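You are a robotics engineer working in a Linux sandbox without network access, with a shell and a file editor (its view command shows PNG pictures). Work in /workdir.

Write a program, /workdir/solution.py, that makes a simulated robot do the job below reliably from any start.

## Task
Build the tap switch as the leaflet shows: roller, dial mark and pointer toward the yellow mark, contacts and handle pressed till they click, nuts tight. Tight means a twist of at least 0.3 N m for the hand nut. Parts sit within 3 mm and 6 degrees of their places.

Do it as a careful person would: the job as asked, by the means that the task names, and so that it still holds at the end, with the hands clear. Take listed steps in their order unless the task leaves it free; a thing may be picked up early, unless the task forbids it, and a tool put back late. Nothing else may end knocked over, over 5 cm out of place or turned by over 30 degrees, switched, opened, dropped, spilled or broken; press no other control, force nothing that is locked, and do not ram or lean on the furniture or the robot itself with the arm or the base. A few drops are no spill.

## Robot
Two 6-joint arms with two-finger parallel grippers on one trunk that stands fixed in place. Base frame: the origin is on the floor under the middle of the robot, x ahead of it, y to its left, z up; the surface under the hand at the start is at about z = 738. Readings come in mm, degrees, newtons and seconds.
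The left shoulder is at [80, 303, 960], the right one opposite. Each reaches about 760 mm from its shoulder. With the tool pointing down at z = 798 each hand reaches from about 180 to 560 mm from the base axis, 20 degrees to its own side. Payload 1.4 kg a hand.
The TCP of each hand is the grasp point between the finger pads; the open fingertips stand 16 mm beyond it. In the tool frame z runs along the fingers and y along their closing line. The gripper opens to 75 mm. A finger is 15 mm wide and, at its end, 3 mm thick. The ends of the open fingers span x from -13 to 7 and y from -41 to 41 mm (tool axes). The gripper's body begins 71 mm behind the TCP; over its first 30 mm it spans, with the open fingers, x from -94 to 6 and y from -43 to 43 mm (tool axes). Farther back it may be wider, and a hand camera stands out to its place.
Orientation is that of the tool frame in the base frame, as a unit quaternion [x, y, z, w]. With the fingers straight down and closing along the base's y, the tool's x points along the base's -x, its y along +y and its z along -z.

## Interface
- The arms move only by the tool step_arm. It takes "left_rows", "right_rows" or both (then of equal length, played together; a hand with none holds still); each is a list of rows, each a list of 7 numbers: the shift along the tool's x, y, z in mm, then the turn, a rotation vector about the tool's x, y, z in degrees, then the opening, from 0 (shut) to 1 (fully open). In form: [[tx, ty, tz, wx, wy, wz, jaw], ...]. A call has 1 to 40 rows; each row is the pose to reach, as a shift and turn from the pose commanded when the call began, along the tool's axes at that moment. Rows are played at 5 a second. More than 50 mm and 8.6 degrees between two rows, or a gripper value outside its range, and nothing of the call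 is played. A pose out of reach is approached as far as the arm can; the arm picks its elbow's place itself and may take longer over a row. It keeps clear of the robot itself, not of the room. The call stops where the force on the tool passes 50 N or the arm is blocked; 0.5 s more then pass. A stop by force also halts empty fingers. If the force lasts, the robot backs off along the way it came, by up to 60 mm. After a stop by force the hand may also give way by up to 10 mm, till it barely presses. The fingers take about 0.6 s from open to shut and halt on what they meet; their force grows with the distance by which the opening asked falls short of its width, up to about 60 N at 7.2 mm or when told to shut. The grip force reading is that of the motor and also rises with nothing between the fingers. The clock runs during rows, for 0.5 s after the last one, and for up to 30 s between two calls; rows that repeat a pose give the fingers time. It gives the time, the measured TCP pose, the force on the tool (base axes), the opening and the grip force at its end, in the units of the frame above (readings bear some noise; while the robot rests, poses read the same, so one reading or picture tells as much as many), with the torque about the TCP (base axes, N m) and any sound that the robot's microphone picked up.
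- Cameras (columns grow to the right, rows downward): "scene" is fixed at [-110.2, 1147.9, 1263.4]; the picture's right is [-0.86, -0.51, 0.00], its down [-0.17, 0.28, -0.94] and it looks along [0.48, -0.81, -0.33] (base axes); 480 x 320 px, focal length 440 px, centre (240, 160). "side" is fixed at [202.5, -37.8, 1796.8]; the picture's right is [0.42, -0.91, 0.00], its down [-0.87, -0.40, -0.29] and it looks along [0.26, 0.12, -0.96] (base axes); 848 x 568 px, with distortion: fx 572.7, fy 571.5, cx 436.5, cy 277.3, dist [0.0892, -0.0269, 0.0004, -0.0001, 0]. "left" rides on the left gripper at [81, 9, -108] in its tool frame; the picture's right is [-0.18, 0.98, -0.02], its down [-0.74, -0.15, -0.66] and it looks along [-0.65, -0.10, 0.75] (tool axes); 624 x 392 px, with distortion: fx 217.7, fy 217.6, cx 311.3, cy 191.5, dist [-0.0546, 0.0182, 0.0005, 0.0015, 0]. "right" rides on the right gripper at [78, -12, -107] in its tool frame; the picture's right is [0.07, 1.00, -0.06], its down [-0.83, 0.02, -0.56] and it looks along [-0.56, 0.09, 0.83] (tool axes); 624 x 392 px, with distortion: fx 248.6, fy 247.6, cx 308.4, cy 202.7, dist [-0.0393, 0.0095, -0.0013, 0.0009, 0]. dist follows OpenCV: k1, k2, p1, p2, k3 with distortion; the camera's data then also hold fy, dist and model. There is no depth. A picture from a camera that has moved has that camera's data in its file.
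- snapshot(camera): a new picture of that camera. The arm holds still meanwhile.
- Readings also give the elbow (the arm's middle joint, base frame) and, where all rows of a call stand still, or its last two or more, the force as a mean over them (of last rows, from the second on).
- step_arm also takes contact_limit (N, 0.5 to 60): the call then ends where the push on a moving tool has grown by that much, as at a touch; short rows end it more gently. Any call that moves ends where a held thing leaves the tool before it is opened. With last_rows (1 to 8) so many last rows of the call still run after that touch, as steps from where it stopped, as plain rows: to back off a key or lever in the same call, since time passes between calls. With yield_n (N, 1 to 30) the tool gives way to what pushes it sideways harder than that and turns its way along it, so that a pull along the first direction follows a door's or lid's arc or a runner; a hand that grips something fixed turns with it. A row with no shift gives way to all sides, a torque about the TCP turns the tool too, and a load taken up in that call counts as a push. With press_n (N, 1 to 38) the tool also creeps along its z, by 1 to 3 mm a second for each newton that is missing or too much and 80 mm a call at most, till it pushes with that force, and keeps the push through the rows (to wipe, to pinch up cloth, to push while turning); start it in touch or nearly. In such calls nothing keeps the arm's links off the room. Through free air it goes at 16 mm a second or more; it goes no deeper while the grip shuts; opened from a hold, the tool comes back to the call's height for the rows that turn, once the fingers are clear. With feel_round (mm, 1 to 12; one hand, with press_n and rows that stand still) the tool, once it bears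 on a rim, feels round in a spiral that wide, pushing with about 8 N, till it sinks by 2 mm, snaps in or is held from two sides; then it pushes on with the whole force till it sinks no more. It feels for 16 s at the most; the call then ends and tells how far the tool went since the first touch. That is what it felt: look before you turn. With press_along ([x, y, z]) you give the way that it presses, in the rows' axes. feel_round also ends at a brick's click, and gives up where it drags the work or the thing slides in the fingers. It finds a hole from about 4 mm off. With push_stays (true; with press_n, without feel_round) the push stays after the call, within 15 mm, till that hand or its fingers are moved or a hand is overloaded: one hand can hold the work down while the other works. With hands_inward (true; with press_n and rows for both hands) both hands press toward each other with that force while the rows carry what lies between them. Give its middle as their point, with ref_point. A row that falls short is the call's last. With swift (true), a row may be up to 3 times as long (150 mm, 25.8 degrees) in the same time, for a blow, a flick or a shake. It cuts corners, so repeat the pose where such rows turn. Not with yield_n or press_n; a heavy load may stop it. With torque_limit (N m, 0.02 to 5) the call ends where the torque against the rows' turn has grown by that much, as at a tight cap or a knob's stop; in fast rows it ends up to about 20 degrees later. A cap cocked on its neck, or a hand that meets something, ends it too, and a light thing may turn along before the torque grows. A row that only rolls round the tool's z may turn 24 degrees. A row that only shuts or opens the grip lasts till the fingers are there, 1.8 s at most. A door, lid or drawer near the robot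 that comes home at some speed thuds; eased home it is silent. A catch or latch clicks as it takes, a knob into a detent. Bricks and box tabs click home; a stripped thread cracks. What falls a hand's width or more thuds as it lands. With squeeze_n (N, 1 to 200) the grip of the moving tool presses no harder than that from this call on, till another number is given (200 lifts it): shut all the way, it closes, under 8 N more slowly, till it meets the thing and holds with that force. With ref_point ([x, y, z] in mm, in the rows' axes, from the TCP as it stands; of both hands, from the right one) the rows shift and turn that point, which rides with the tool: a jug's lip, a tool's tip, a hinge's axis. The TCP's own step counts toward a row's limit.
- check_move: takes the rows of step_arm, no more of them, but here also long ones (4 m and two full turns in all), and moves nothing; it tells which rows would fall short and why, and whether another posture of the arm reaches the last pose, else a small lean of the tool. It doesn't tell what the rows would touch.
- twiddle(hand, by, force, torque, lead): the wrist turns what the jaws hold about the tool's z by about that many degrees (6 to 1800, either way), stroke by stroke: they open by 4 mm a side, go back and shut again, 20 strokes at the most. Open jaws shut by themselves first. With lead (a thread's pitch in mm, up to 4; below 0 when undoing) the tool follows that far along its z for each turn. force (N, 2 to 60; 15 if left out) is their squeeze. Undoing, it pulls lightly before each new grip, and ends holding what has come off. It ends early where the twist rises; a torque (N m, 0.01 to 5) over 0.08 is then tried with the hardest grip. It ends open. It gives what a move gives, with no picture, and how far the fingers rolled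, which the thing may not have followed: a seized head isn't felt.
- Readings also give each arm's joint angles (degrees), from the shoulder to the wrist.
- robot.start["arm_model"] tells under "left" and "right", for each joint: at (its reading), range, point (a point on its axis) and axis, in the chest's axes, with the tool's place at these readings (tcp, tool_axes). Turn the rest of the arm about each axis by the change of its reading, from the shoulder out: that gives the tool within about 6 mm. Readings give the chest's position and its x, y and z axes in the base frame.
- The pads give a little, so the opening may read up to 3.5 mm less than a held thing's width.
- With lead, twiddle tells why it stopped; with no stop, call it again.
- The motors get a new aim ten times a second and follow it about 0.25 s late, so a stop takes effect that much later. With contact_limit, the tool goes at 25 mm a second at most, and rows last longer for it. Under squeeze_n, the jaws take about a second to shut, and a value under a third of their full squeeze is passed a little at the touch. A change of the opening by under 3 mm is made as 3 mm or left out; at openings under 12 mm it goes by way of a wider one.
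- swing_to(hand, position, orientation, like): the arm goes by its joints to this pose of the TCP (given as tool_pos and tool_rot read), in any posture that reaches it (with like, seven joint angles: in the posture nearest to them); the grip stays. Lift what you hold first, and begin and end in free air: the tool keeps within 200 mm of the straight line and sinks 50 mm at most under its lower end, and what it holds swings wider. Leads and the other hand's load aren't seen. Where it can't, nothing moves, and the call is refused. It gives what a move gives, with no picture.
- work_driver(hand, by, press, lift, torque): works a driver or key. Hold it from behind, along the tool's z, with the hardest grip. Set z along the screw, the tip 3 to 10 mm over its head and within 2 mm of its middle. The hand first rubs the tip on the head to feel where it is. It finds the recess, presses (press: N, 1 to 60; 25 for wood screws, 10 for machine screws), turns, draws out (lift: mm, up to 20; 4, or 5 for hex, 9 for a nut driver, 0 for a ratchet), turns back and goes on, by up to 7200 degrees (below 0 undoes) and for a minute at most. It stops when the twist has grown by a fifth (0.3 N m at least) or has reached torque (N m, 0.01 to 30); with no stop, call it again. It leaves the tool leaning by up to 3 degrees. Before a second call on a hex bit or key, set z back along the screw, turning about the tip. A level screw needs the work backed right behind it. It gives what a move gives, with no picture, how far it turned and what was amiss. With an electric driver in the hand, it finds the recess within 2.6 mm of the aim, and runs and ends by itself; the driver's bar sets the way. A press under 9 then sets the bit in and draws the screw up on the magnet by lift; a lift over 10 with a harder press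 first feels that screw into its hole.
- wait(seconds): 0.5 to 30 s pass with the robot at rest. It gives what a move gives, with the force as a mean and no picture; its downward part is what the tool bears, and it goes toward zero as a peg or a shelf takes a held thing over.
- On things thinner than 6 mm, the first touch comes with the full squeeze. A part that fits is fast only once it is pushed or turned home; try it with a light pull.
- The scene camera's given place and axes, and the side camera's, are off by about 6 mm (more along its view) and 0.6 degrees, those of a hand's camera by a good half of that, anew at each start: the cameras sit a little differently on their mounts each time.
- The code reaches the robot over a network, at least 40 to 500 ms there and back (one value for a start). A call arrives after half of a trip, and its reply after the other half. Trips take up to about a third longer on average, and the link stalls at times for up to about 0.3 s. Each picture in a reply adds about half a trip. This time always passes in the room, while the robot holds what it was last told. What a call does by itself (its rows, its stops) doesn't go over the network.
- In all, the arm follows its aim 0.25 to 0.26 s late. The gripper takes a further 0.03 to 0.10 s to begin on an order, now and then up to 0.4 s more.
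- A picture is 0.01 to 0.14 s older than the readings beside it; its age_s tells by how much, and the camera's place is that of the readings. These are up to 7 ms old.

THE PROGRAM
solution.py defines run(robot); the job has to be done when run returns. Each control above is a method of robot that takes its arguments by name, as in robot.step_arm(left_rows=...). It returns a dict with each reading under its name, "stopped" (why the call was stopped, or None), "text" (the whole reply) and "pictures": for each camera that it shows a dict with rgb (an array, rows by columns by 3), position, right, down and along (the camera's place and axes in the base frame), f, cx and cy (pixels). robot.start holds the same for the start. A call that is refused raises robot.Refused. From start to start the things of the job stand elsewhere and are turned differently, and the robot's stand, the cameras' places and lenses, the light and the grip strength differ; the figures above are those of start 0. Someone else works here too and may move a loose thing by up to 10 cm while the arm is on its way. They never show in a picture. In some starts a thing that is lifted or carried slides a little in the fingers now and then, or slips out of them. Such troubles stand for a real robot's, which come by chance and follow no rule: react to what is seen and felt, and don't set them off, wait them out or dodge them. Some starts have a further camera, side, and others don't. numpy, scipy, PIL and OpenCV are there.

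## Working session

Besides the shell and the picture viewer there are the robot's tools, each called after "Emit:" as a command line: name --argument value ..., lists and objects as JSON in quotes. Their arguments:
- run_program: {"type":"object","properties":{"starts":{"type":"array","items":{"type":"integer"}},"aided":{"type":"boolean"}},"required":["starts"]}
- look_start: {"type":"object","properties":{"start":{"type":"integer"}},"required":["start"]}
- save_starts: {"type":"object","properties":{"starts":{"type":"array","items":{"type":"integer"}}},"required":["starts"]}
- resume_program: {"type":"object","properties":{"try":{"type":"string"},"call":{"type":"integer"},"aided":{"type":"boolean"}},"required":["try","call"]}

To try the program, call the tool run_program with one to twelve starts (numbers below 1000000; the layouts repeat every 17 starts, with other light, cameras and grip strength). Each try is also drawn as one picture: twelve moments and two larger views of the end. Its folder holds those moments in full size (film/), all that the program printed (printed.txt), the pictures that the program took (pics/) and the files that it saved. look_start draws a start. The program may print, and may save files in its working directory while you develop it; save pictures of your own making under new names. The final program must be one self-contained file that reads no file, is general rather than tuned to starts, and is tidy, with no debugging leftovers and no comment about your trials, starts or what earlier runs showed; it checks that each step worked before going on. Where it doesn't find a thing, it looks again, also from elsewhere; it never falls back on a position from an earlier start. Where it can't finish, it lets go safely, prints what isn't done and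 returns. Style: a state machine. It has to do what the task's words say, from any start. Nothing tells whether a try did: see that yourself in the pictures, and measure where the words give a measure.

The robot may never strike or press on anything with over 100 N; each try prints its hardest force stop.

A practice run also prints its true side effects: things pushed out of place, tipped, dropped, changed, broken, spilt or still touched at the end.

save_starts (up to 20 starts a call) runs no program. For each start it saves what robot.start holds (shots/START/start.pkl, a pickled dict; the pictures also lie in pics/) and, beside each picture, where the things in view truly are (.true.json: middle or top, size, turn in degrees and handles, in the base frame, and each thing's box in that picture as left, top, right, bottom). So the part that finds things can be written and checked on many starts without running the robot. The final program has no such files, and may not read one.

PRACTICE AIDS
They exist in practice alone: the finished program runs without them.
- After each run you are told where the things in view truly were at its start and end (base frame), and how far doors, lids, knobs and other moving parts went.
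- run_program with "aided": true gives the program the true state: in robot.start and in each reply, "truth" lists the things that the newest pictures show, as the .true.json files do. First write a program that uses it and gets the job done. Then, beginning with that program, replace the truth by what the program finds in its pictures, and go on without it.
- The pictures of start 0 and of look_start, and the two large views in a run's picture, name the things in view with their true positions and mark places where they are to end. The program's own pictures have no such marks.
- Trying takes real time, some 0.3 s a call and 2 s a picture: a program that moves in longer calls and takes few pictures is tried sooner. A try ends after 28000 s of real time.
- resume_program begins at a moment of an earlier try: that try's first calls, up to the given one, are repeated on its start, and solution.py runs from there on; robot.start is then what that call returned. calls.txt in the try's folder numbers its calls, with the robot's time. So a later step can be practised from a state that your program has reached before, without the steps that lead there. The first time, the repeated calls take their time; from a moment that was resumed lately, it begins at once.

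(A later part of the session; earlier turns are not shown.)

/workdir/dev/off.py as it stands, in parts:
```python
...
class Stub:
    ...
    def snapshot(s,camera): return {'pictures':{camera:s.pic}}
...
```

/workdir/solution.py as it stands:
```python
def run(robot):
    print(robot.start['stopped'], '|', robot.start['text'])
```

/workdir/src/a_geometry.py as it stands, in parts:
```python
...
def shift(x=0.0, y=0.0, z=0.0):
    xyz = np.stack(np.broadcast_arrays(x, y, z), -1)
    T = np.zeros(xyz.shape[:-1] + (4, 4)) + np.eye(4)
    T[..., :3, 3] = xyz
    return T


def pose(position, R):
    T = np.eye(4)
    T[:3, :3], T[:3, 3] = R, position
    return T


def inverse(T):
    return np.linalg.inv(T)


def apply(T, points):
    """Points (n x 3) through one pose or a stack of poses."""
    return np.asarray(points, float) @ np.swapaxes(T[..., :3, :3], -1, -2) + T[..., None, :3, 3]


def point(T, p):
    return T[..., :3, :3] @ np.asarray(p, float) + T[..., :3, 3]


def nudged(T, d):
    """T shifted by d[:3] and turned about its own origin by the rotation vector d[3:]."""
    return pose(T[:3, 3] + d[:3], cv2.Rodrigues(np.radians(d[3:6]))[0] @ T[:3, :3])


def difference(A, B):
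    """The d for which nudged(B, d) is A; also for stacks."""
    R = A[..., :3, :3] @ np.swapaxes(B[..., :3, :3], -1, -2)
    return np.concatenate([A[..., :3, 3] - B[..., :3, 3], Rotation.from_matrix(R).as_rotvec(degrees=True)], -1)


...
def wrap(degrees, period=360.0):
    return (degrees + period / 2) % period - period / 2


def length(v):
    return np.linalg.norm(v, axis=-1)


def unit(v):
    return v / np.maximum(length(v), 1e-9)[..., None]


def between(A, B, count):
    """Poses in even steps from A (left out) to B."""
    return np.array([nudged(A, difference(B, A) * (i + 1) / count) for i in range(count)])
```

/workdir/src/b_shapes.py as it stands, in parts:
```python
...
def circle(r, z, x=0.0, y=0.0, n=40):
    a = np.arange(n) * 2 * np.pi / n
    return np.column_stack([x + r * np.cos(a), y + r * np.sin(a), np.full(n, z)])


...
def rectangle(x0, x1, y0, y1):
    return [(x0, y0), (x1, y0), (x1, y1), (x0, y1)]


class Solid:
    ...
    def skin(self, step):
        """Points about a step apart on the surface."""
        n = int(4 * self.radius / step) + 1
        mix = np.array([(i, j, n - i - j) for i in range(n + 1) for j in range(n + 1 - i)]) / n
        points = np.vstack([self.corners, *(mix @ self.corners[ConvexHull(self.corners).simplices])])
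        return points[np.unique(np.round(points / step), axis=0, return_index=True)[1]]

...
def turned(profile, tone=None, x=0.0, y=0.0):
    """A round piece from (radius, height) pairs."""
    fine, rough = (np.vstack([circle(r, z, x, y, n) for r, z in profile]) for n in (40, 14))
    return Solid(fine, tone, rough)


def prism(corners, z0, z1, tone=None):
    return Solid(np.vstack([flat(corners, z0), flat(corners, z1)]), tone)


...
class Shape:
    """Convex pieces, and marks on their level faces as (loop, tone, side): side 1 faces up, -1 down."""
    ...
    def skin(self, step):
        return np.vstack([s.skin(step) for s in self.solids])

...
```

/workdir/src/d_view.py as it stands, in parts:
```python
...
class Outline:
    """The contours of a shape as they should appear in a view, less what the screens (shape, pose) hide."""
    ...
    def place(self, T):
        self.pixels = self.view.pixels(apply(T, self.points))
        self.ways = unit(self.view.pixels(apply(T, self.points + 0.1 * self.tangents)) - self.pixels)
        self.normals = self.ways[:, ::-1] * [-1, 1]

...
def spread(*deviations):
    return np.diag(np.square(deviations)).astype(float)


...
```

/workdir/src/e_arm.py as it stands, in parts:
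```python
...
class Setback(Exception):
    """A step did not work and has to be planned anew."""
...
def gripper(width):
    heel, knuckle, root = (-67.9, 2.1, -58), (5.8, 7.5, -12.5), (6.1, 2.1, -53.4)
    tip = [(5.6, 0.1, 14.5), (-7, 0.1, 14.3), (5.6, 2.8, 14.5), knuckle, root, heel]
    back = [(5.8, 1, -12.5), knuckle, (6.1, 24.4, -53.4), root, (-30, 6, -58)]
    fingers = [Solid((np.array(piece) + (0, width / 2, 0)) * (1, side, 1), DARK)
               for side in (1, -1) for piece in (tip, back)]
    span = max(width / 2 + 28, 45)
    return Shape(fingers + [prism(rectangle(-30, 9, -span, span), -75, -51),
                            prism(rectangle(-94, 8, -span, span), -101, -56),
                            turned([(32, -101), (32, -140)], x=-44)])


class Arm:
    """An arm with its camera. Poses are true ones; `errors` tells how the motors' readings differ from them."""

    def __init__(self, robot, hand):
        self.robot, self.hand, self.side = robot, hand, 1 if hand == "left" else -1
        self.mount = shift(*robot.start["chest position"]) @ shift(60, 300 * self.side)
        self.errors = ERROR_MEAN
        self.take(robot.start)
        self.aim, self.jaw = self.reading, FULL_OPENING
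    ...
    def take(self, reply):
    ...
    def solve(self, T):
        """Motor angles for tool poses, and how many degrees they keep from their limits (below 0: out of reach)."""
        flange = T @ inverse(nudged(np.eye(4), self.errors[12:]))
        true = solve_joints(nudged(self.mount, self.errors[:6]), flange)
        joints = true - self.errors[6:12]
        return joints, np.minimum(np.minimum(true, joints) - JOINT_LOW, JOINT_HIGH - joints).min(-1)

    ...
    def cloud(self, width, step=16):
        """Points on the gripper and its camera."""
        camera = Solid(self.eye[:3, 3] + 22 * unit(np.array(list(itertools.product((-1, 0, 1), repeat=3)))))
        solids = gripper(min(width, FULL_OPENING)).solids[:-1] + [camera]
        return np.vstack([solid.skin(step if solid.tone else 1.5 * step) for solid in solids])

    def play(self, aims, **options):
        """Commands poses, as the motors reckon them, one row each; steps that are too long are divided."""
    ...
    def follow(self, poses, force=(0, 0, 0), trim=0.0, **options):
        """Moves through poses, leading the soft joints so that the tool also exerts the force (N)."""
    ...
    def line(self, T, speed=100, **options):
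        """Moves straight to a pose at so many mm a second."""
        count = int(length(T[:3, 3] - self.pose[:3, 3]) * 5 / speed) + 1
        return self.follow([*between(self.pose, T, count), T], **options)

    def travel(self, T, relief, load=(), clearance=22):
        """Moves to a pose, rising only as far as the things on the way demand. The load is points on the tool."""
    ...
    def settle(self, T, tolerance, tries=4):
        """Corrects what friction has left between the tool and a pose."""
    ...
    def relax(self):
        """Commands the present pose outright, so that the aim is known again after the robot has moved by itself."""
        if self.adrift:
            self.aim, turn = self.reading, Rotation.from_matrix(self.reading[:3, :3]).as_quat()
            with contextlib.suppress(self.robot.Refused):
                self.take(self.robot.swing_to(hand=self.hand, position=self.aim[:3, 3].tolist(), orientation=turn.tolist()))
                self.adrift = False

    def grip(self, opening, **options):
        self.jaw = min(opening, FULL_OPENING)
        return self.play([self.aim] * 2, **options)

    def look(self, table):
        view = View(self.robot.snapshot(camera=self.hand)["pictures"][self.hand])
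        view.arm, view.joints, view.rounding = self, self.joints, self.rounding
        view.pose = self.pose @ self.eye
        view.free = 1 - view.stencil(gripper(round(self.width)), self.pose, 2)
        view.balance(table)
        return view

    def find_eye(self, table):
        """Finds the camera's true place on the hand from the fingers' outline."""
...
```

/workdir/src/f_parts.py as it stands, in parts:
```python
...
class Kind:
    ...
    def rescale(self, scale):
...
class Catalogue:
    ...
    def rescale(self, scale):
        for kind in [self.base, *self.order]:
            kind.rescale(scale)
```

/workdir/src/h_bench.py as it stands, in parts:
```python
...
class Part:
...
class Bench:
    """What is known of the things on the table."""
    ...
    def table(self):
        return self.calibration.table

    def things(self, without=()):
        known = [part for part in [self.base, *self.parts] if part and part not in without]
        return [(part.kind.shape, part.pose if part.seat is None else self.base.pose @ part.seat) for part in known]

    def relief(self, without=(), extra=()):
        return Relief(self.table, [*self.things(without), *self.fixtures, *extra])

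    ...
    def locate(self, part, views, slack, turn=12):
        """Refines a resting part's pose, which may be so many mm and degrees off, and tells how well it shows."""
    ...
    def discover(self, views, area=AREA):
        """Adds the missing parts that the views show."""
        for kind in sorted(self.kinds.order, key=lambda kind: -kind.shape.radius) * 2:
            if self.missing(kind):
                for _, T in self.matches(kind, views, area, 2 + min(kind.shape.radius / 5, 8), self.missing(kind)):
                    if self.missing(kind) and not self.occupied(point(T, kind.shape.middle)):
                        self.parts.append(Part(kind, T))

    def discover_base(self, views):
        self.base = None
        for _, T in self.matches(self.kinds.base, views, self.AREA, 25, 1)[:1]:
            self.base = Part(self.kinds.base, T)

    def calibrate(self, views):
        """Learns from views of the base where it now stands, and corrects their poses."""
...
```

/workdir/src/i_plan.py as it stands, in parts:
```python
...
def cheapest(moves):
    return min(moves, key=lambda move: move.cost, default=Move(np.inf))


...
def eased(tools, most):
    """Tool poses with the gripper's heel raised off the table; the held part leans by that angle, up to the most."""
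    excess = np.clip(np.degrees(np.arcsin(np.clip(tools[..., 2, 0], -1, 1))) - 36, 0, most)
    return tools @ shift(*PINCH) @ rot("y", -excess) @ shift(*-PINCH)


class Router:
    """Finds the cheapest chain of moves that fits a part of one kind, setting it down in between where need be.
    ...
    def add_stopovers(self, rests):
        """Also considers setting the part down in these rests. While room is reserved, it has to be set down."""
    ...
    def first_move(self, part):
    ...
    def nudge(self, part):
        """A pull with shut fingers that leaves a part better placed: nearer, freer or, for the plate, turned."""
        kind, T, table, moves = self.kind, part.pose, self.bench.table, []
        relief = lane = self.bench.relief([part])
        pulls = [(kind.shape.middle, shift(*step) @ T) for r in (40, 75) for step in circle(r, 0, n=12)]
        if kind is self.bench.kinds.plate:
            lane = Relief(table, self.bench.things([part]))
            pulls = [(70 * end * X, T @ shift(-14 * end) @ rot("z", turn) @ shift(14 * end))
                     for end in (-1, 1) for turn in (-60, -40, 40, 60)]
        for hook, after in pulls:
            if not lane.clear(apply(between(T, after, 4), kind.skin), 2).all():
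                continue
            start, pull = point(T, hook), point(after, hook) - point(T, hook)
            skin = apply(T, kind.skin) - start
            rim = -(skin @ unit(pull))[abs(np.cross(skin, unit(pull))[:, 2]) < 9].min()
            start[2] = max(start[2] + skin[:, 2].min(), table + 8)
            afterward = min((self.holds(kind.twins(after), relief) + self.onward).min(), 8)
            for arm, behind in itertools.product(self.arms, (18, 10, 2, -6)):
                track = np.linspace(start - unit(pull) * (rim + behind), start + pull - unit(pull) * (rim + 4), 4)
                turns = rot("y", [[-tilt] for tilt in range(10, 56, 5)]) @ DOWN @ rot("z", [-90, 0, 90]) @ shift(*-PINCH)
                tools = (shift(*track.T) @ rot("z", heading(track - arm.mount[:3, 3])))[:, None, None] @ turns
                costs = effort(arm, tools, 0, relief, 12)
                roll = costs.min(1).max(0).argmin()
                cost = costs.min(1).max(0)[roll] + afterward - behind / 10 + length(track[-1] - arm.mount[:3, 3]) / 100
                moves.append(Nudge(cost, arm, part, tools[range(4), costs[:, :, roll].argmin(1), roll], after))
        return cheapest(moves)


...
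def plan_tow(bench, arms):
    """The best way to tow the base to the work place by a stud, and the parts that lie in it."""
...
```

View /workdir/tmp/a.png

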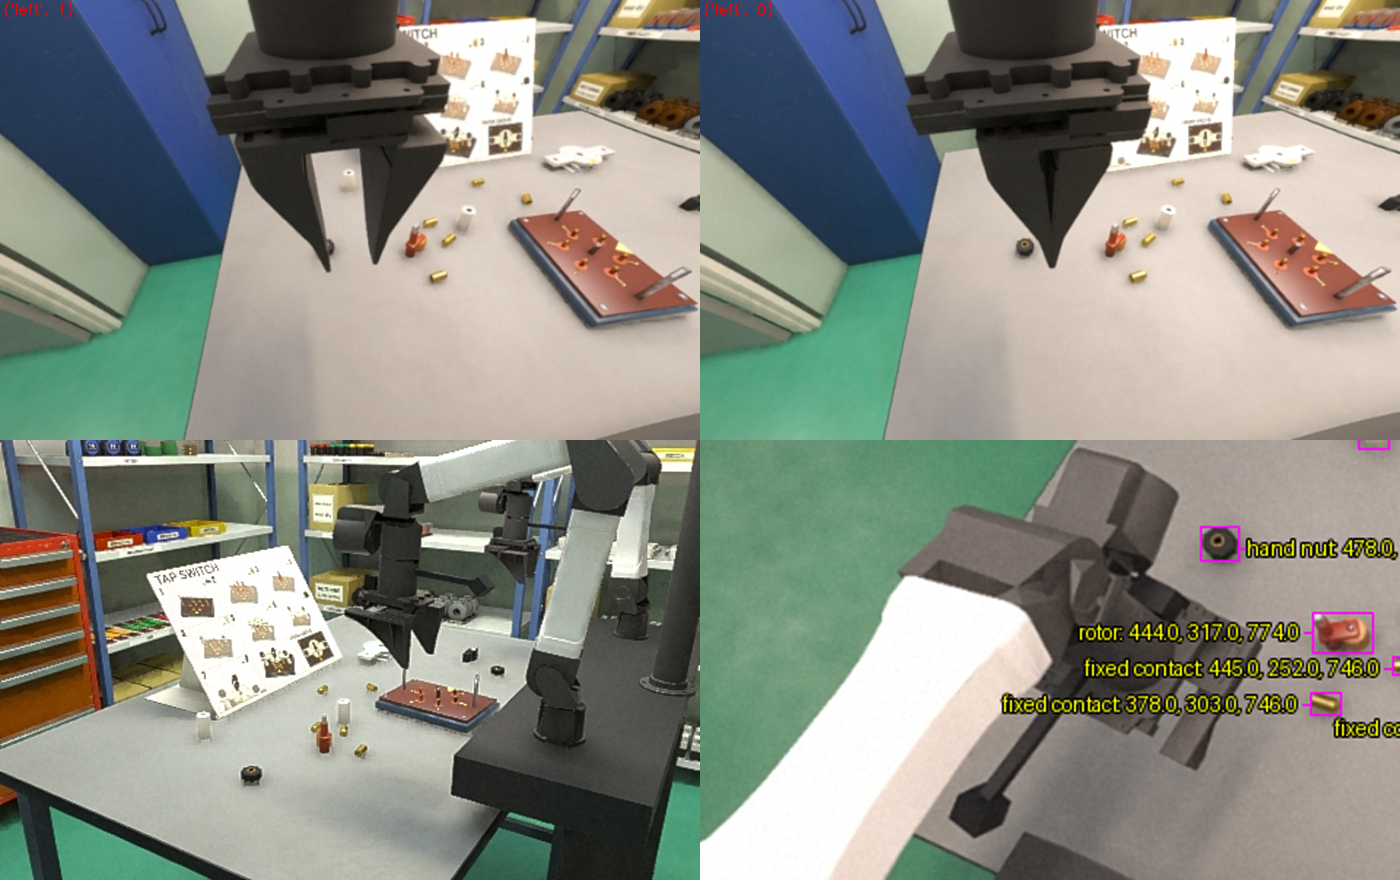

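```bash
cd /workdir && python3 - <<'E'
p='/workdir/src/e_arm.py';s=open(p).read()
a=s.index("    span = max(");b=s.index("class Arm")
s=s[:a]+'''    span = width / 2 + 28
    return Shape(fingers + [prism(rectangle(-30, 9, -span, span), -75, -51), prism(rectangle(-94, -30, -span, span), -75, -56),
                            prism(rectangle(-94, 9, -45, 45), -101, -64), turned([(32, -101), (32, -140)], x=-44)])


'''+s[b:]
s=s.replace("+ 22 * unit","+ 20 * unit")
open(p,'w').write(s)
p='/workdir/src/i_plan.py';s=open(p).read()
s=s.replace("table + 8)","table + 0.7 * min(np.ptp(skin[:, 2]), 24))").replace("rot(\"y\", [[-tilt] for tilt in range(10, 56, 5)])","rot(\"y\", -np.r_[10:40:10, 40:60:3][:, None])")
open(p,'w').write(s)
E
for s in 0 1 2 3; do python3 tmp/p1.py $s 0 8; done
```

```text
0 29 TOW20 c C c c C c c C c c C c c C ~c711>689 ~c689>638 c C R S s S ~p567>558 p P N N H 13s
8 28 c s TOW-146 C c C c c C c c C c c C c c C R S S p P N N ~h712>639 h H 12s
0 29 TOW20 c C c C c c C c c C c c C ~c711>689 ~c689>638 c c C R S s S ~p567>554 p P N N H 14s
8 27 c s TOW-148 C c C c C c C c c C c c C R S S p P N N ~h712>640 h h H 11s
0 16 TOW21 c C c C c c C c c C c c C ~c711>726 STUCKc[array([ 788., -223.])] 10s
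8 28 c s TOW4 c C c C c C c c C c c C c c C R S S p P N N ~h712>640 h H 12s
0 31 TOW22 c C c C c c C c c C c c C ~c711>698 ~c698>649 ~c649>606 ~c606>569 c c C R S s S ~p567>558 p P N N H 15s
8 29 c s TOW4 c C c C c c C c c C c c C c c C R S S p P N N ~h712>640 h H 12s
```

```bash
cd /workdir && cat > src/j_job.py <<'E'


# ---------------------------------------------------------------- the job

class State(Enum):
    SURVEY = auto()
    PLAN = auto()
    SEARCH = auto()
    TOW = auto()
    APPROACH = auto()
    NUDGE = auto()
    PICK_UP = auto()
    SET_DOWN = auto()
    INSERT = auto()
    TIGHTEN = auto()
    VERIFY = auto()
    RECOVER = auto()
    FINISH = auto()


# x, distance from the middle line, z and forward tilt of the hand for the pictures that cover the table
LOOKOUTS = ((300, 380, 1000, 0), (430, 380, 1000, 15), (555, 360, 975, 25), (500, 120, 975, 25), (430, 130, 1000, 15),
            (300, 130, 1000, 0))


class Job:
    """A state machine: each state has a method of its name, which returns the next state."""

    def __init__(self, robot):
        self.robot = robot
        self.arms = [Arm(robot, hand) for hand in HANDS]
        self.bench = Bench(self.arms)
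        self.arm = self.move = self.router = self.held = self.last_seen = None
        self.patience = 120  # plans that may still be made

    def run(self, state=State.SURVEY):
        while state:
            note("STATE", state.name, job=self)
            try:
                state = getattr(self, state.name.lower())()
            except (Setback, self.robot.Refused) as setback:
                print(f"{state.name}: {setback}")
                self.patience -= 3
                state = None if state is State.FINISH else State.RECOVER if self.patience > 0 else State.FINISH

    # ---- helpers

    def park(self, arm):
        arm.travel(shift(250, 480 * arm.side, 960) @ rot("z", 45 * arm.side) @ DOWN, self.bench.relief())

    def call_up(self, arm):
        if self.arm not in (arm, None):
            self.park(self.arm)
        self.arm = arm
        return arm

    def look_from(self, arm, T):
        self.call_up(arm).jaw = FULL_OPENING
        arm.travel(T, self.bench.relief())
        return arm.look(self.bench.table)

    def look_over(self, arm):
        return [self.look_from(arm, shift(x, y * arm.side, z) @ rot("y", -tilt) @ DOWN) for x, y, z, tilt in LOOKOUTS]

    def look_at(self, arm, place, count):
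        """Views of a place from postures that differ as much as they can."""
        stand_off = [shift(*-arm.eye[:3, 3] - distance * np.array([-0.27, 0, 0.96])) for distance in (260, 320)]
        tools = np.array([shift(*place) @ rot("z", turn) @ rot("y", tilt) @ rot("x", lean) @ DOWN @ back for turn in TURNS
                          for tilt in (-30, -15, 0, 15, 30) for lean in (-20, 0, 20) for back in stand_off])
        (joints, leeway), (x, y, z) = arm.solve(tools), tools[:, :3, 3].T
        fine = (leeway > 8) & (z > self.bench.table + 145) & (y * arm.side > -200) & (x > 260) & (x < 560)
        fine[fine] = self.bench.relief().gap(apply(tools[fine], arm.cloud(FULL_OPENING, 30)), 20) > 20
        tools, joints, views = tools[fine], joints[fine], []
        novelty = length(joints - arm.joints)
        for _ in range(min(count, len(tools))):
            best = novelty.argmax()
            views.append(self.look_from(arm, tools[best]))
            novelty = np.minimum(novelty, length((joints - joints[best]) * (1, 1, 1, 2, 2, 0.5)))
        return views

    def both_arms(self):
        return sorted(self.arms, key=lambda arm: arm is not self.arm)

    def forget(self, part):
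        self.last_seen = point(part.pose, part.kind.shape.middle)
        if part in self.bench.parts:
            self.bench.parts.remove(part)

    def carry(self, T):
        """Takes the held part to a pose, and sees how it now sits in the fingers."""
        arm, part = self.arm, self.move.part
        arm.travel(T @ inverse(self.held), self.bench.relief([part]), apply(self.held, part.kind.skin))
        view = arm.look(self.bench.table)
        free, view.free = view.free, np.ones_like(view.free)
        axes = np.kron(np.eye(2), arm.pose[:3, :3])
        for doubt in spread(2, 0.5, 1.5, 0.5, 2, 1), spread(6, 1, 6, 1, 12, 2):
            found = fit(view, part.kind.shape, arm.pose @ self.held, axes @ doubt @ axes.T,
                        [(gripper(round(arm.width)), arm.pose)], int(6 + 2 * doubt[0, 0] ** 0.5))
            note("in hand", found.score * 100, found.share * 100, difference(inverse(arm.pose) @ found.pose, self.held), view=view, items=[(part.kind.shape, found.pose)])
            if found.score > self.bench.SURE:
                self.held, view.free = inverse(arm.pose) @ found.pose, free
                return view
        raise Setback(f"the {part.kind.name} doesn't sit right in the fingers")

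    def let_go(self, rise):
        self.arm.grip(self.move.width + 2 * PLAY)
        self.held = None
        self.arm.line(shift(z=rise) @ self.arm.pose)

    # ---- states

    def survey(self):
        """Finds the base, calibrates the arms on it, and finds the parts."""
        bench, views = self.bench, []
        self.arm = self.arms[1]
        for arm in self.arms:
            for y, z in (300, 900), (220, 930), (380, 880):
                self.call_up(arm).travel(shift(330, y * arm.side, z) @ rot("y", 10) @ DOWN, bench.relief())
                if arm.find_eye(bench.table):
                    break
            views += self.look_over(arm)
        bench.discover_base(views)
        if not bench.base:
            raise Setback("the base is not to be seen")
        closer = [view for arm in self.both_arms() for view in self.look_at(arm, bench.base.pose[:3, 3], 4)]
        bench.calibrate(views + closer)
        bench.discover(views + closer)
        bench.fixtures = [(STAND, part.pose) for part in bench.parts if part.kind is bench.kinds.plate]
        return State.PLAN

    def plan(self):
        """Chooses the next move: the base has to be at the work place, then the parts follow in the leaflet's order."""
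        bench, kinds = self.bench, self.bench.kinds
        self.patience -= 1
        loose, base_pose, reserved = [part for part in bench.parts if part.seat is None], bench.base.pose, []
        if self.patience > 0 and any(map(bench.missing, kinds.order)):
            return State.SEARCH
        if self.patience <= 0 or not loose:
            return State.FINISH
        if length(base_pose[:2, 3] - WORK_PLACE) > 40:
            self.move, way, loose = plan_tow(bench, self.arms)
            if self.move.cost == np.inf:
                return State.FINISH
            if not loose:
                return State.TOW
            base_pose, reserved = way[-1], [(kinds.base.shape, T) for T in way[::2]]
        kind = min((part.kind for part in loose), key=kinds.order.index)
        parts = [part for part in loose if part.kind is kind]
        self.router = Router(bench, self.arms, kind, base_pose, reserved)
        self.move = cheapest(map(self.router.first_move, parts))
        if reserved or self.move.cost > 1.2:
            self.router.add_stopovers([UPRIGHT, LYING] if kind.is_round else [UPRIGHT])
            self.move = cheapest(map(self.router.first_move, parts))
        if self.move.cost == np.inf:
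            self.move = cheapest(map(self.router.nudge, parts))
        return State.APPROACH if self.move.cost < np.inf else State.FINISH

    def search(self):
        """Looks for lost parts, first round where one was last seen, then all over the table."""
        bench, place, self.last_seen = self.bench, self.last_seen, None
        if place is None:
            self.patience -= 15
            bench.discover([view for arm in self.both_arms() for view in self.look_over(arm)])
        else:
            bench.discover(self.look_at(self.arm, (min(place[0], 560), place[1], bench.table), 3))
        return State.PLAN

    def tow(self):
        """Tows the base by a stud, and calibrates the arms on it where it then stands."""
        move, bench = self.move, self.bench
        arm = self.call_up(move.arm)
        arm.jaw = 32
        arm.travel(shift(z=60) @ move.tool, bench.relief())
        found = bench.locate(bench.base, [arm.look(bench.table)], 8, 3)
        note("base", found.score * 100, difference(found.pose, bench.base.pose))
        if found.score < bench.SURE:
            return State.SURVEY
        tool = found.pose @ move.grasp
        arm.follow([shift(z=35) @ tool, shift(z=18) @ tool, tool, tool])
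        arm.settle(tool, 2)
        arm.grip(0, squeeze_n=200)
        if arm.width < 3:
            raise Setback("the fingers missed the stud")
        tools = move.way @ move.grasp
        arm.follow([*tools, tools[-1]], 8 * unit(np.gradient([*tools, tools[-1]], axis=0)[:, :3, 3]))
        note("towed", difference(arm.pose, tools[-1]), arm.width)
        arm.follow([arm.pose])
        bench.base.pose = shift(*(point(arm.pose, PINCH) - point(tools[-1], PINCH))[:2]) @ move.way[-1]
        self.let_go(45)
        views = [view for arm in self.both_arms() for view in self.look_at(arm, bench.base.pose[:3, 3], 4)]
        bench.discover_base(views)
        if not bench.base:
            return State.SURVEY
        bench.calibrate(views)
        return State.PLAN

    def approach(self):
        """Hovers over the part and sees whether it is still there."""
        move, bench = self.move, self.bench
        arm, part = self.call_up(move.arm), move.part
        arm.jaw = min(FULL_OPENING, 2 * part.kind.shape.radius + 20)
        arm.travel(shift(z=60) @ move.tool, bench.relief())
        view = arm.look(bench.table)
        found = bench.locate(part, [view], 7)
        note(arm.hand, part.kind.name, type(move).__name__, move.cost, found.score * 100, found.share * 100, found.pose[:3, 3], difference(found.pose, part.pose), view=view, items=[(part.kind.shape, found.pose)])
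        if found.score < bench.SURE:
            self.forget(part)
            return State.SEARCH
        part.pose = found.pose
        self.move = self.router.first_move(part)
        if self.move.cost == np.inf and isinstance(move, Nudge):
            self.move = self.router.nudge(part)
        if self.move.cost == np.inf or self.move.arm is not arm or length(difference(self.move.tool, move.tool)) > 40:
            return State.PLAN
        return State.NUDGE if isinstance(self.move, Nudge) else State.PICK_UP

    def nudge(self):
        arm, tools = self.arm, self.move.tools
        arm.jaw = 0
        above = shift(z=35) @ tools[0]
        arm.follow([above, above, *(T for A, B in zip([above, *tools], tools) for T in between(A, B, 5)), tools[-1]])
        arm.line(shift(z=40) @ tools[-1])
        self.move.part.pose = self.move.outcome
        self.forget(self.move.part)
        return State.SEARCH

    def pick_up(self):
        arm, move = self.arm, self.move
        arm.jaw = min(FULL_OPENING, move.width + 2 * PLAY)
        arm.follow(shift(z=[50, 40, 28, 16, 6, 0, 0]) @ move.tool)
        note("down", difference(arm.pose, move.tool))
        arm.settle(move.tool, (2.5, 2.5, 2), 2)
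        arm.grip(0, squeeze_n=35)
        note("gripped", arm.width, move.width, difference(arm.pose, move.tool))
        if abs(arm.width - move.width) > 5:
            raise Setback(f"the fingers missed the {move.part.kind.name}")
        slip = difference(inverse(arm.pose) @ move.tool, np.eye(4)) * (1, 0, 1, 0, 1, 0)  # the pads set the rest right
        self.held = nudged(np.eye(4), slip) @ inverse(move.grasp)
        return State.SET_DOWN if move.seat is None else State.INSERT

    def set_down(self):
        arm, part, goal = self.arm, self.move.part, self.move.way[-1]
        above = shift(z=30) @ eased(goal @ inverse(self.held), 16)
        self.carry(above @ self.held)
        tool = eased(goal @ inverse(self.held), 16)
        arm.follow(shift(z=[18, 8, 3, 0, -2, -2]) @ tool)
        note("set", difference(arm.pose, tool), goal[:3, 3], difference(arm.pose @ self.held, goal))
        part.pose = shift(*difference(arm.pose, tool)[:2]) @ goal
        self.let_go(35)
        return State.PLAN

    def insert(self):
        """Puts the part on its pin, feeling for the bore, and presses it home."""
        arm, bench, part, seat = self.arm, self.bench, self.move.part, self.move.seat
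        kind = part.kind
        view = self.carry(shift(z=kind.entry + 12) @ bench.base.pose @ seat)
        screens = bench.things([bench.base, part]) + [(kind.shape, arm.pose @ self.held)]
        found = fit(view, bench.kinds.base.shape, bench.base.pose, spread(4, 4, 3, 0.5, 0.5, 2), screens, 12)
        note("base", found.score * 100, found.share * 100, difference(found.pose, bench.base.pose), view=view, items=[(bench.kinds.base.shape, found.pose), screens[-1]])
        if found.score < bench.SURE:
            raise Setback("the base is not where it was")
        home = found.pose @ seat @ inverse(self.held)
        above = shift(z=kind.entry + 3) @ home
        arm.line(above, 40)
        arm.settle(above, (0.9, 0.9, 2.5))
        note("above", difference(arm.pose, home))
        reply = arm.play([arm.aim] * 3, press_n=36 if kind in (bench.kinds.contact, bench.kinds.handle) else 8, feel_round=5, press_along=(-arm.reading[2, :3]).tolist())
        note("felt", difference(arm.pose, home), reply["text"][:0])
        if kind is bench.kinds.nut:
            return State.TIGHTEN
        return State.VERIFY

    def tighten(self):
        arm = self.arm
        for _ in range(4):
            z = arm.pose[2, 3]
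            reply = arm.take(self.robot.twiddle(hand=arm.hand, by=1080, force=20, torque=0.5, lead=1.25))
            note("twiddled", arm.pose[:3, 3], arm.pose[2, 3] - z)
            if "twist" in reply["text"]:
                break
        arm.aim, arm.adrift = arm.reading, True
        return State.VERIFY

    def verify(self):
        """Lets go and sees whether the part sits in its place."""
        arm, bench, part, seat = self.arm, self.bench, self.move.part, self.move.seat
        arm.relax()
        note("relaxed", arm.pose[:3, 3])
        self.let_go(45)
        view = arm.look(bench.table)
        part.seat = seat
        base = fit(view, bench.kinds.base.shape, bench.base.pose, spread(4, 4, 3, 0.5, 0.5, 2), bench.things([bench.base]), 12)
        found = fit(view, part.kind.shape, base.pose @ seat, spread(0.4, 0.4, 6, 0.5, 0.5, 3), bench.things([part]), 12)
        note("seated", part.kind.name, base.score * 100, found.score * 100, difference(found.pose, base.pose @ seat), view=view, items=[(part.kind.shape, found.pose)], loud=1)
        return State.PLAN

    def recover(self):
        """Puts down what the hand still holds, and has the part looked for."""
        return State.FINISH

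    def finish(self):
        for arm in self.both_arms():
            arm.jaw = FULL_OPENING
            self.park(arm)
        for kind in self.bench.kinds.order:
            open_seats = len(kind.seats) - sum(part.kind is kind and part.seat is not None for part in self.bench.parts)
            if open_seats:
                print(f"Not done: {open_seats} x {kind.name}")


def run(robot):
    Job(robot).run()
E
cat > dev/wrap.py <<'E'


# ---- dev wrapper
import pickle,time,traceback,os
np.set_printoptions(precision=1,suppress=True,linewidth=250,legacy='1.25')
cv2.setNumThreads(1)
LOG=open('notes.txt','w');TXT=open('texts.txt','w');NOW=dict(t=0,n=0,pic=0,truth=[])
def _fmt(x): return '%.1f'%x if isinstance(x,(float,np.floating)) else str(x)
def note(*a,view=None,items=(),job=None,loud=0):
    s='%d %.0fs '%(NOW['n'],NOW['t'])+' '.join(map(_fmt,a))
    if view is not None:
        NOW['pic']+=1;os.makedirs('ov',exist_ok=True);s+=' [ov%d]'%NOW['pic']
        im=cv2.resize(np.clip(view.rgb*190,0,255).astype(np.uint8)[:,:,::-1],None,fx=2,fy=2,interpolation=cv2.INTER_CUBIC)
        for sh,T in items:
            for p in Outline(view,sh,T).pixels: cv2.circle(im,tuple(np.round((p*2+.5)*8).astype(int).tolist()),5,(0,255,0),-1,cv2.LINE_AA,3)
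        cv2.imwrite('ov/%d.jpg'%NOW['pic'],im[::-1,::-1])
    print(s,file=LOG,flush=True)
    if job is not None and a[1]=='PLAN':
        os.makedirs('st',exist_ok=True);r=job.router;job.router=None
        st=dict(errors=[x.errors for x in job.arms],eyes=[x.eye for x in job.arms],cal=(job.bench.calibration.scale,job.bench.calibration.table,job.bench.calibration.stands,[(s[0].hand,*s[1:]) for s in job.bench.calibration.sightings]),base=job.bench.base.pose,parts=[(p.kind.name,p.pose,p.seat) for p in job.bench.parts],fix=[T for _,T in job.bench.fixtures],arm=job.arm.hand,jaws=[x.jaw for x in job.arms],last=NOW['last'])
        pickle.dump(st,open('st/%d.pkl'%NOW['n'],'wb'));job.router=r
        if STOP(job): raise SystemExit
_print=print
def print(*a,**k):
    if 'file' not in k: note('PRINT',*a)
    _print(*a,**k)
class Proxy:
    def __init__(s,r): s._r=r;s.start=r.start;s.Refused=r.Refused
    def __getattr__(s,n):
        def call(**k):
            NOW['n']+=1;r=getattr(s._r,n)(**k);NOW['t']=r.get('time_s',NOW['t'])
            if n!='snapshot':
                NOW['last']={a:b for a,b in r.items() if a!='pictures'}
                skip=('left_','right_','chest','time_s','truth')
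                _print(NOW['n'],NOW['t'],n,{a:(len(b) if 'rows' in a else np.round(b,2) if isinstance(b,list) else b) for a,b in k.items()},r.get('stopped'),' | '.join(l for l in r['text'].split('\n') if not l.startswith(skip)),{a:b for a,b in r.items() if not a.startswith(skip) and a not in('text','pictures','stopped')},file=TXT,flush=True)
            return r
        return call
RESUME=None
STOP=lambda job:False
def run(robot):
    t0=time.process_time()
    try:
        if RESUME:
            st=pickle.load(open('/workdir/runs/%s/st/%d.pkl'%RESUME,'rb'));px=Proxy(robot);NOW['n']=RESUME[1]
            px.start={**px.wait(seconds=.5),'pictures':{h:px.snapshot(camera=h)['pictures'][h] for h in HANDS}}
            job=Job(px);B=job.bench;C=B.calibration;A=dict(zip(HANDS,job.arms))
            for a,e,y,j in zip(job.arms,st['errors'],st['eyes'],st['jaws']): a.errors,a.eye,a.jaw=e,y,j
            C.scale,C.table,C.stands,sg=st['cal'];C.sightings=[(A[s[0]],*s[1:]) for s in sg];B.kinds.rescale(C.scale);K={k.name:k for k in B.kinds.order}
            B.base=Part(B.kinds.base,st['base']);B.parts=[Part(K[n],T,s) for n,T,s in st['parts']];B.fixtures=[(STAND,T) for T in st['fix']];job.arm=A[st['arm']]
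            job.run(State.PLAN)
        else: Job(Proxy(robot)).run()
    except SystemExit: pass
    except Exception: print(traceback.format_exc()[-900:])
    import resource
    note('cpu',time.process_time()-t0,'MB',resource.getrusage(0).ru_maxrss//1024)
E
cat > build.sh <<'E'
#!/bin/bash
# build.sh [extra python lines...]  |  build.sh final
cd /workdir
if [ "$1" = final ]; then cat src/*.py | grep -v '^ *note(' > solution.py
else cat src/*.py dev/wrap.py > solution.py; for l in "$@"; do echo "$l" >> solution.py; done; fi
python3 -c "compile(open('solution.py').read(),'s','exec')" && wc -l solution.py
E
chmod +x build.sh; ./build.sh
```

```text
1475 solution.py
```

Emit:
run_program --starts '[11,14,9]'

```text
start 11: the program ran to its end; ended at 394 s after 127 calls; force stops 0; side effects: none; picture: runs/013_start11/film.png
truly, at the start (base frame, mm): tap switch base middle [404.0, -116.0, 781.0], turned -4.0 degrees; rotor middle [563.0, 29.0, 768.0], turned -110.0 degrees; spacer middle [407.0, 170.0, 756.0], turned 95.0 degrees; spacer middle [590.0, 115.0, 756.0], turned 161.0 degrees; dial plate middle [640.0, -328.0, 750.0], turned -89.0 degrees; fixed contact middle [384.0, -291.0, 740.0], turned 42.0 degrees; fixed contact middle [535.0, 202.0, 740.0], turned -23.0 degrees; fixed contact middle [390.0, 221.0, 740.0], turned -168.0 degrees; fixed contact middle [584.0, -107.0, 740.0], turned -17.0 degrees; fixed contact middle [380.0, -395.0, 740.0], turned 48.0 degrees; fixed contact middle [625.0, -28.0, 740.0], turned -151.0 degrees; hand nut middle [408.0, 99.0, 742.0], turned -44.0 degrees; hand nut middle [561.0, 76.0, 742.0], turned -157.0 degrees; pointer handle middle [526.0, -286.0, 745.0], turned 25.0 degrees
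truly, at the end (base frame, mm): tap switch base middle [316.0, -21.0, 781.0], turned -51.0 degrees; rotor middle [563.0, 29.0, 768.0], turned -110.0 degrees; spacer middle [407.0, 170.0, 756.0], turned 95.0 degrees; spacer middle [590.0, 115.0, 756.0], turned 161.0 degrees; dial plate middle [640.0, -328.0, 750.0], turned -89.0 degrees; fixed contact middle [384.0, -291.0, 740.0], turned 42.0 degrees; fixed contact middle [535.0, 202.0, 740.0], turned -23.0 degrees; fixed contact middle [291.0, 8.0, 775.0], turned -112.0 degrees; fixed contact middle [584.0, -107.0, 740.0], turned -17.0 degrees; fixed contact middle [380.0, -395.0, 740.0], turned 48.0 degrees; fixed contact middle [625.0, -28.0, 740.0], turned -151.0 degrees; hand nut middle [408.0, 99.0, 742.0], turned -44.0 degrees; hand nut middle [561.0, 76.0, 742.0], turned -157.0 degrees; pointer handle middle [526.0, -286.0, 745.0], turned 25.0 degrees
INSERT: the contact doesn't sit right in the fingers
Not done: 6 x contact
Not done: 1 x rotor
Not done: 2 x spacer
Not done: 1 x dial plate
Not done: 2 x hand nut
Not done: 1 x handle

start 14: the program ran to its end; ended at 69 s after 36 calls; force stops 0; side effects: none; picture: runs/013_start14/film.png
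truly, at the start (base frame, mm): tap switch base middle [447.0, -28.0, 781.0], turned -178.0 degrees; rotor middle [433.0, 164.0, 769.0], turned 95.0 degrees; spacer middle [293.0, 233.0, 757.0], turned 177.0 degrees; spacer middle [675.0, 9.0, 757.0], turned -86.0 degrees; dial plate middle [647.0, -255.0, 754.0], turned -100.0 degrees; fixed contact middle [630.0, -93.0, 743.0], turned 133.0 degrees; fixed contact middle [430.0, 294.0, 743.0], turned -6.0 degrees; fixed contact middle [524.0, 123.0, 743.0], turned 126.0 degrees; fixed contact middle [630.0, 168.0, 743.0], turned -158.0 degrees; fixed contact middle [626.0, 12.0, 743.0], turned 86.0 degrees; fixed contact middle [521.0, 415.0, 743.0], turned 49.0 degrees; hand nut middle [465.0, -206.0, 745.0], turned 30.0 degrees; hand nut middle [375.0, -375.0, 745.0], turned -25.0 degrees; pointer handle middle [521.0, -202.0, 748.0], turned 178.0 degrees
truly, at the end (base frame, mm): tap switch base middle [447.0, -28.0, 781.0], turned -178.0 degrees; rotor middle [433.0, 164.0, 769.0], turned 95.0 degrees; spacer middle [293.0, 233.0, 757.0], turned 177.0 degrees; spacer middle [675.0, 9.0, 757.0], turned -86.0 degrees; dial plate middle [647.0, -255.0, 754.0], turned -100.0 degrees; fixed contact middle [630.0, -93.0, 743.0], turned 133.0 degrees; fixed contact middle [430.0, 294.0, 743.0], turned -6.0 degrees; fixed contact middle [524.0, 123.0, 743.0], turned 126.0 degrees; fixed contact middle [630.0, 168.0, 743.0], turned -158.0 degrees; fixed contact middle [626.0, 12.0, 743.0], turned 86.0 degrees; fixed contact middle [521.0, 415.0, 743.0], turned 49.0 degrees; hand nut middle [465.0, -206.0, 745.0], turned 30.0 degrees; hand nut middle [375.0, -375.0, 745.0], turned -25.0 degrees; pointer handle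 middle [521.0, -202.0, 748.0], turned 178.0 degrees
SURVEY: the base is not to be seen
Not done: 6 x contact
Not done: 1 x rotor
Not done: 2 x spacer
Not done: 1 x dial plate
Not done: 2 x hand nut
Not done: 1 x handle

start 9: the program ran to its end; ended at 315 s after 118 calls; force stops 0; side effects: none; picture: runs/013_start9/film.png
truly, at the start (base frame, mm): tap switch base middle [506.0, -113.0, 776.0], turned -71.0 degrees; rotor middle [586.0, 245.0, 764.0], turned -88.0 degrees; spacer middle [556.0, 120.0, 753.0], turned -117.0 degrees; spacer middle [352.0, -152.0, 753.0], turned 92.0 degrees; dial plate middle [569.0, -343.0, 750.0], turned -102.0 degrees; fixed contact middle [338.0, 77.0, 739.0], turned -83.0 degrees; fixed contact middle [400.0, 43.0, 739.0], turned 133.0 degrees; fixed contact middle [478.0, 116.0, 739.0], turned -24.0 degrees; fixed contact middle [482.0, -393.0, 739.0], turned -163.0 degrees; fixed contact middle [439.0, 256.0, 739.0], turned 111.0 degrees; fixed contact middle [572.0, 171.0, 739.0], turned -138.0 degrees; hand nut middle [314.0, -45.0, 741.0], turned 59.0 degrees; hand nut middle [406.0, -356.0, 741.0], turned 64.0 degrees; pointer handle middle [621.0, -117.0, 744.0], turned 164.0 degrees
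truly, at the end (base frame, mm): tap switch base middle [355.0, 25.0, 776.0], turned -18.0 degrees; rotor middle [586.0, 245.0, 764.0], turned -88.0 degrees; spacer middle [556.0, 120.0, 753.0], turned -117.0 degrees; spacer middle [352.0, -152.0, 753.0], turned 92.0 degrees; dial plate middle [569.0, -343.0, 750.0], turned -102.0 degrees; fixed contact middle [263.0, -136.0, 744.0], turned -62.0 degrees; fixed contact middle [322.0, 36.0, 771.0], turned -163.0 degrees; fixed contact middle [478.0, 116.0, 739.0], turned -24.0 degrees; fixed contact middle [482.0, -393.0, 739.0], turned -163.0 degrees; fixed contact middle [439.0, 256.0, 739.0], turned 111.0 degrees; fixed contact middle [572.0, 171.0, 739.0], turned -138.0 degrees; hand nut middle [370.0, -254.0, 741.0], turned 112.0 degrees; hand nut middle [406.0, -356.0, 741.0], turned 64.0 degrees; pointer handle middle [621.0, -117.0, 744.0], turned 164.0 degrees
INSERT: the contact doesn't sit right in the fingers
Not done: 6 x contact
Not done: 1 x rotor
Not done: 2 x spacer
Not done: 1 x dial plate
Not done: 2 x hand nut
Not done: 1 x handle
```

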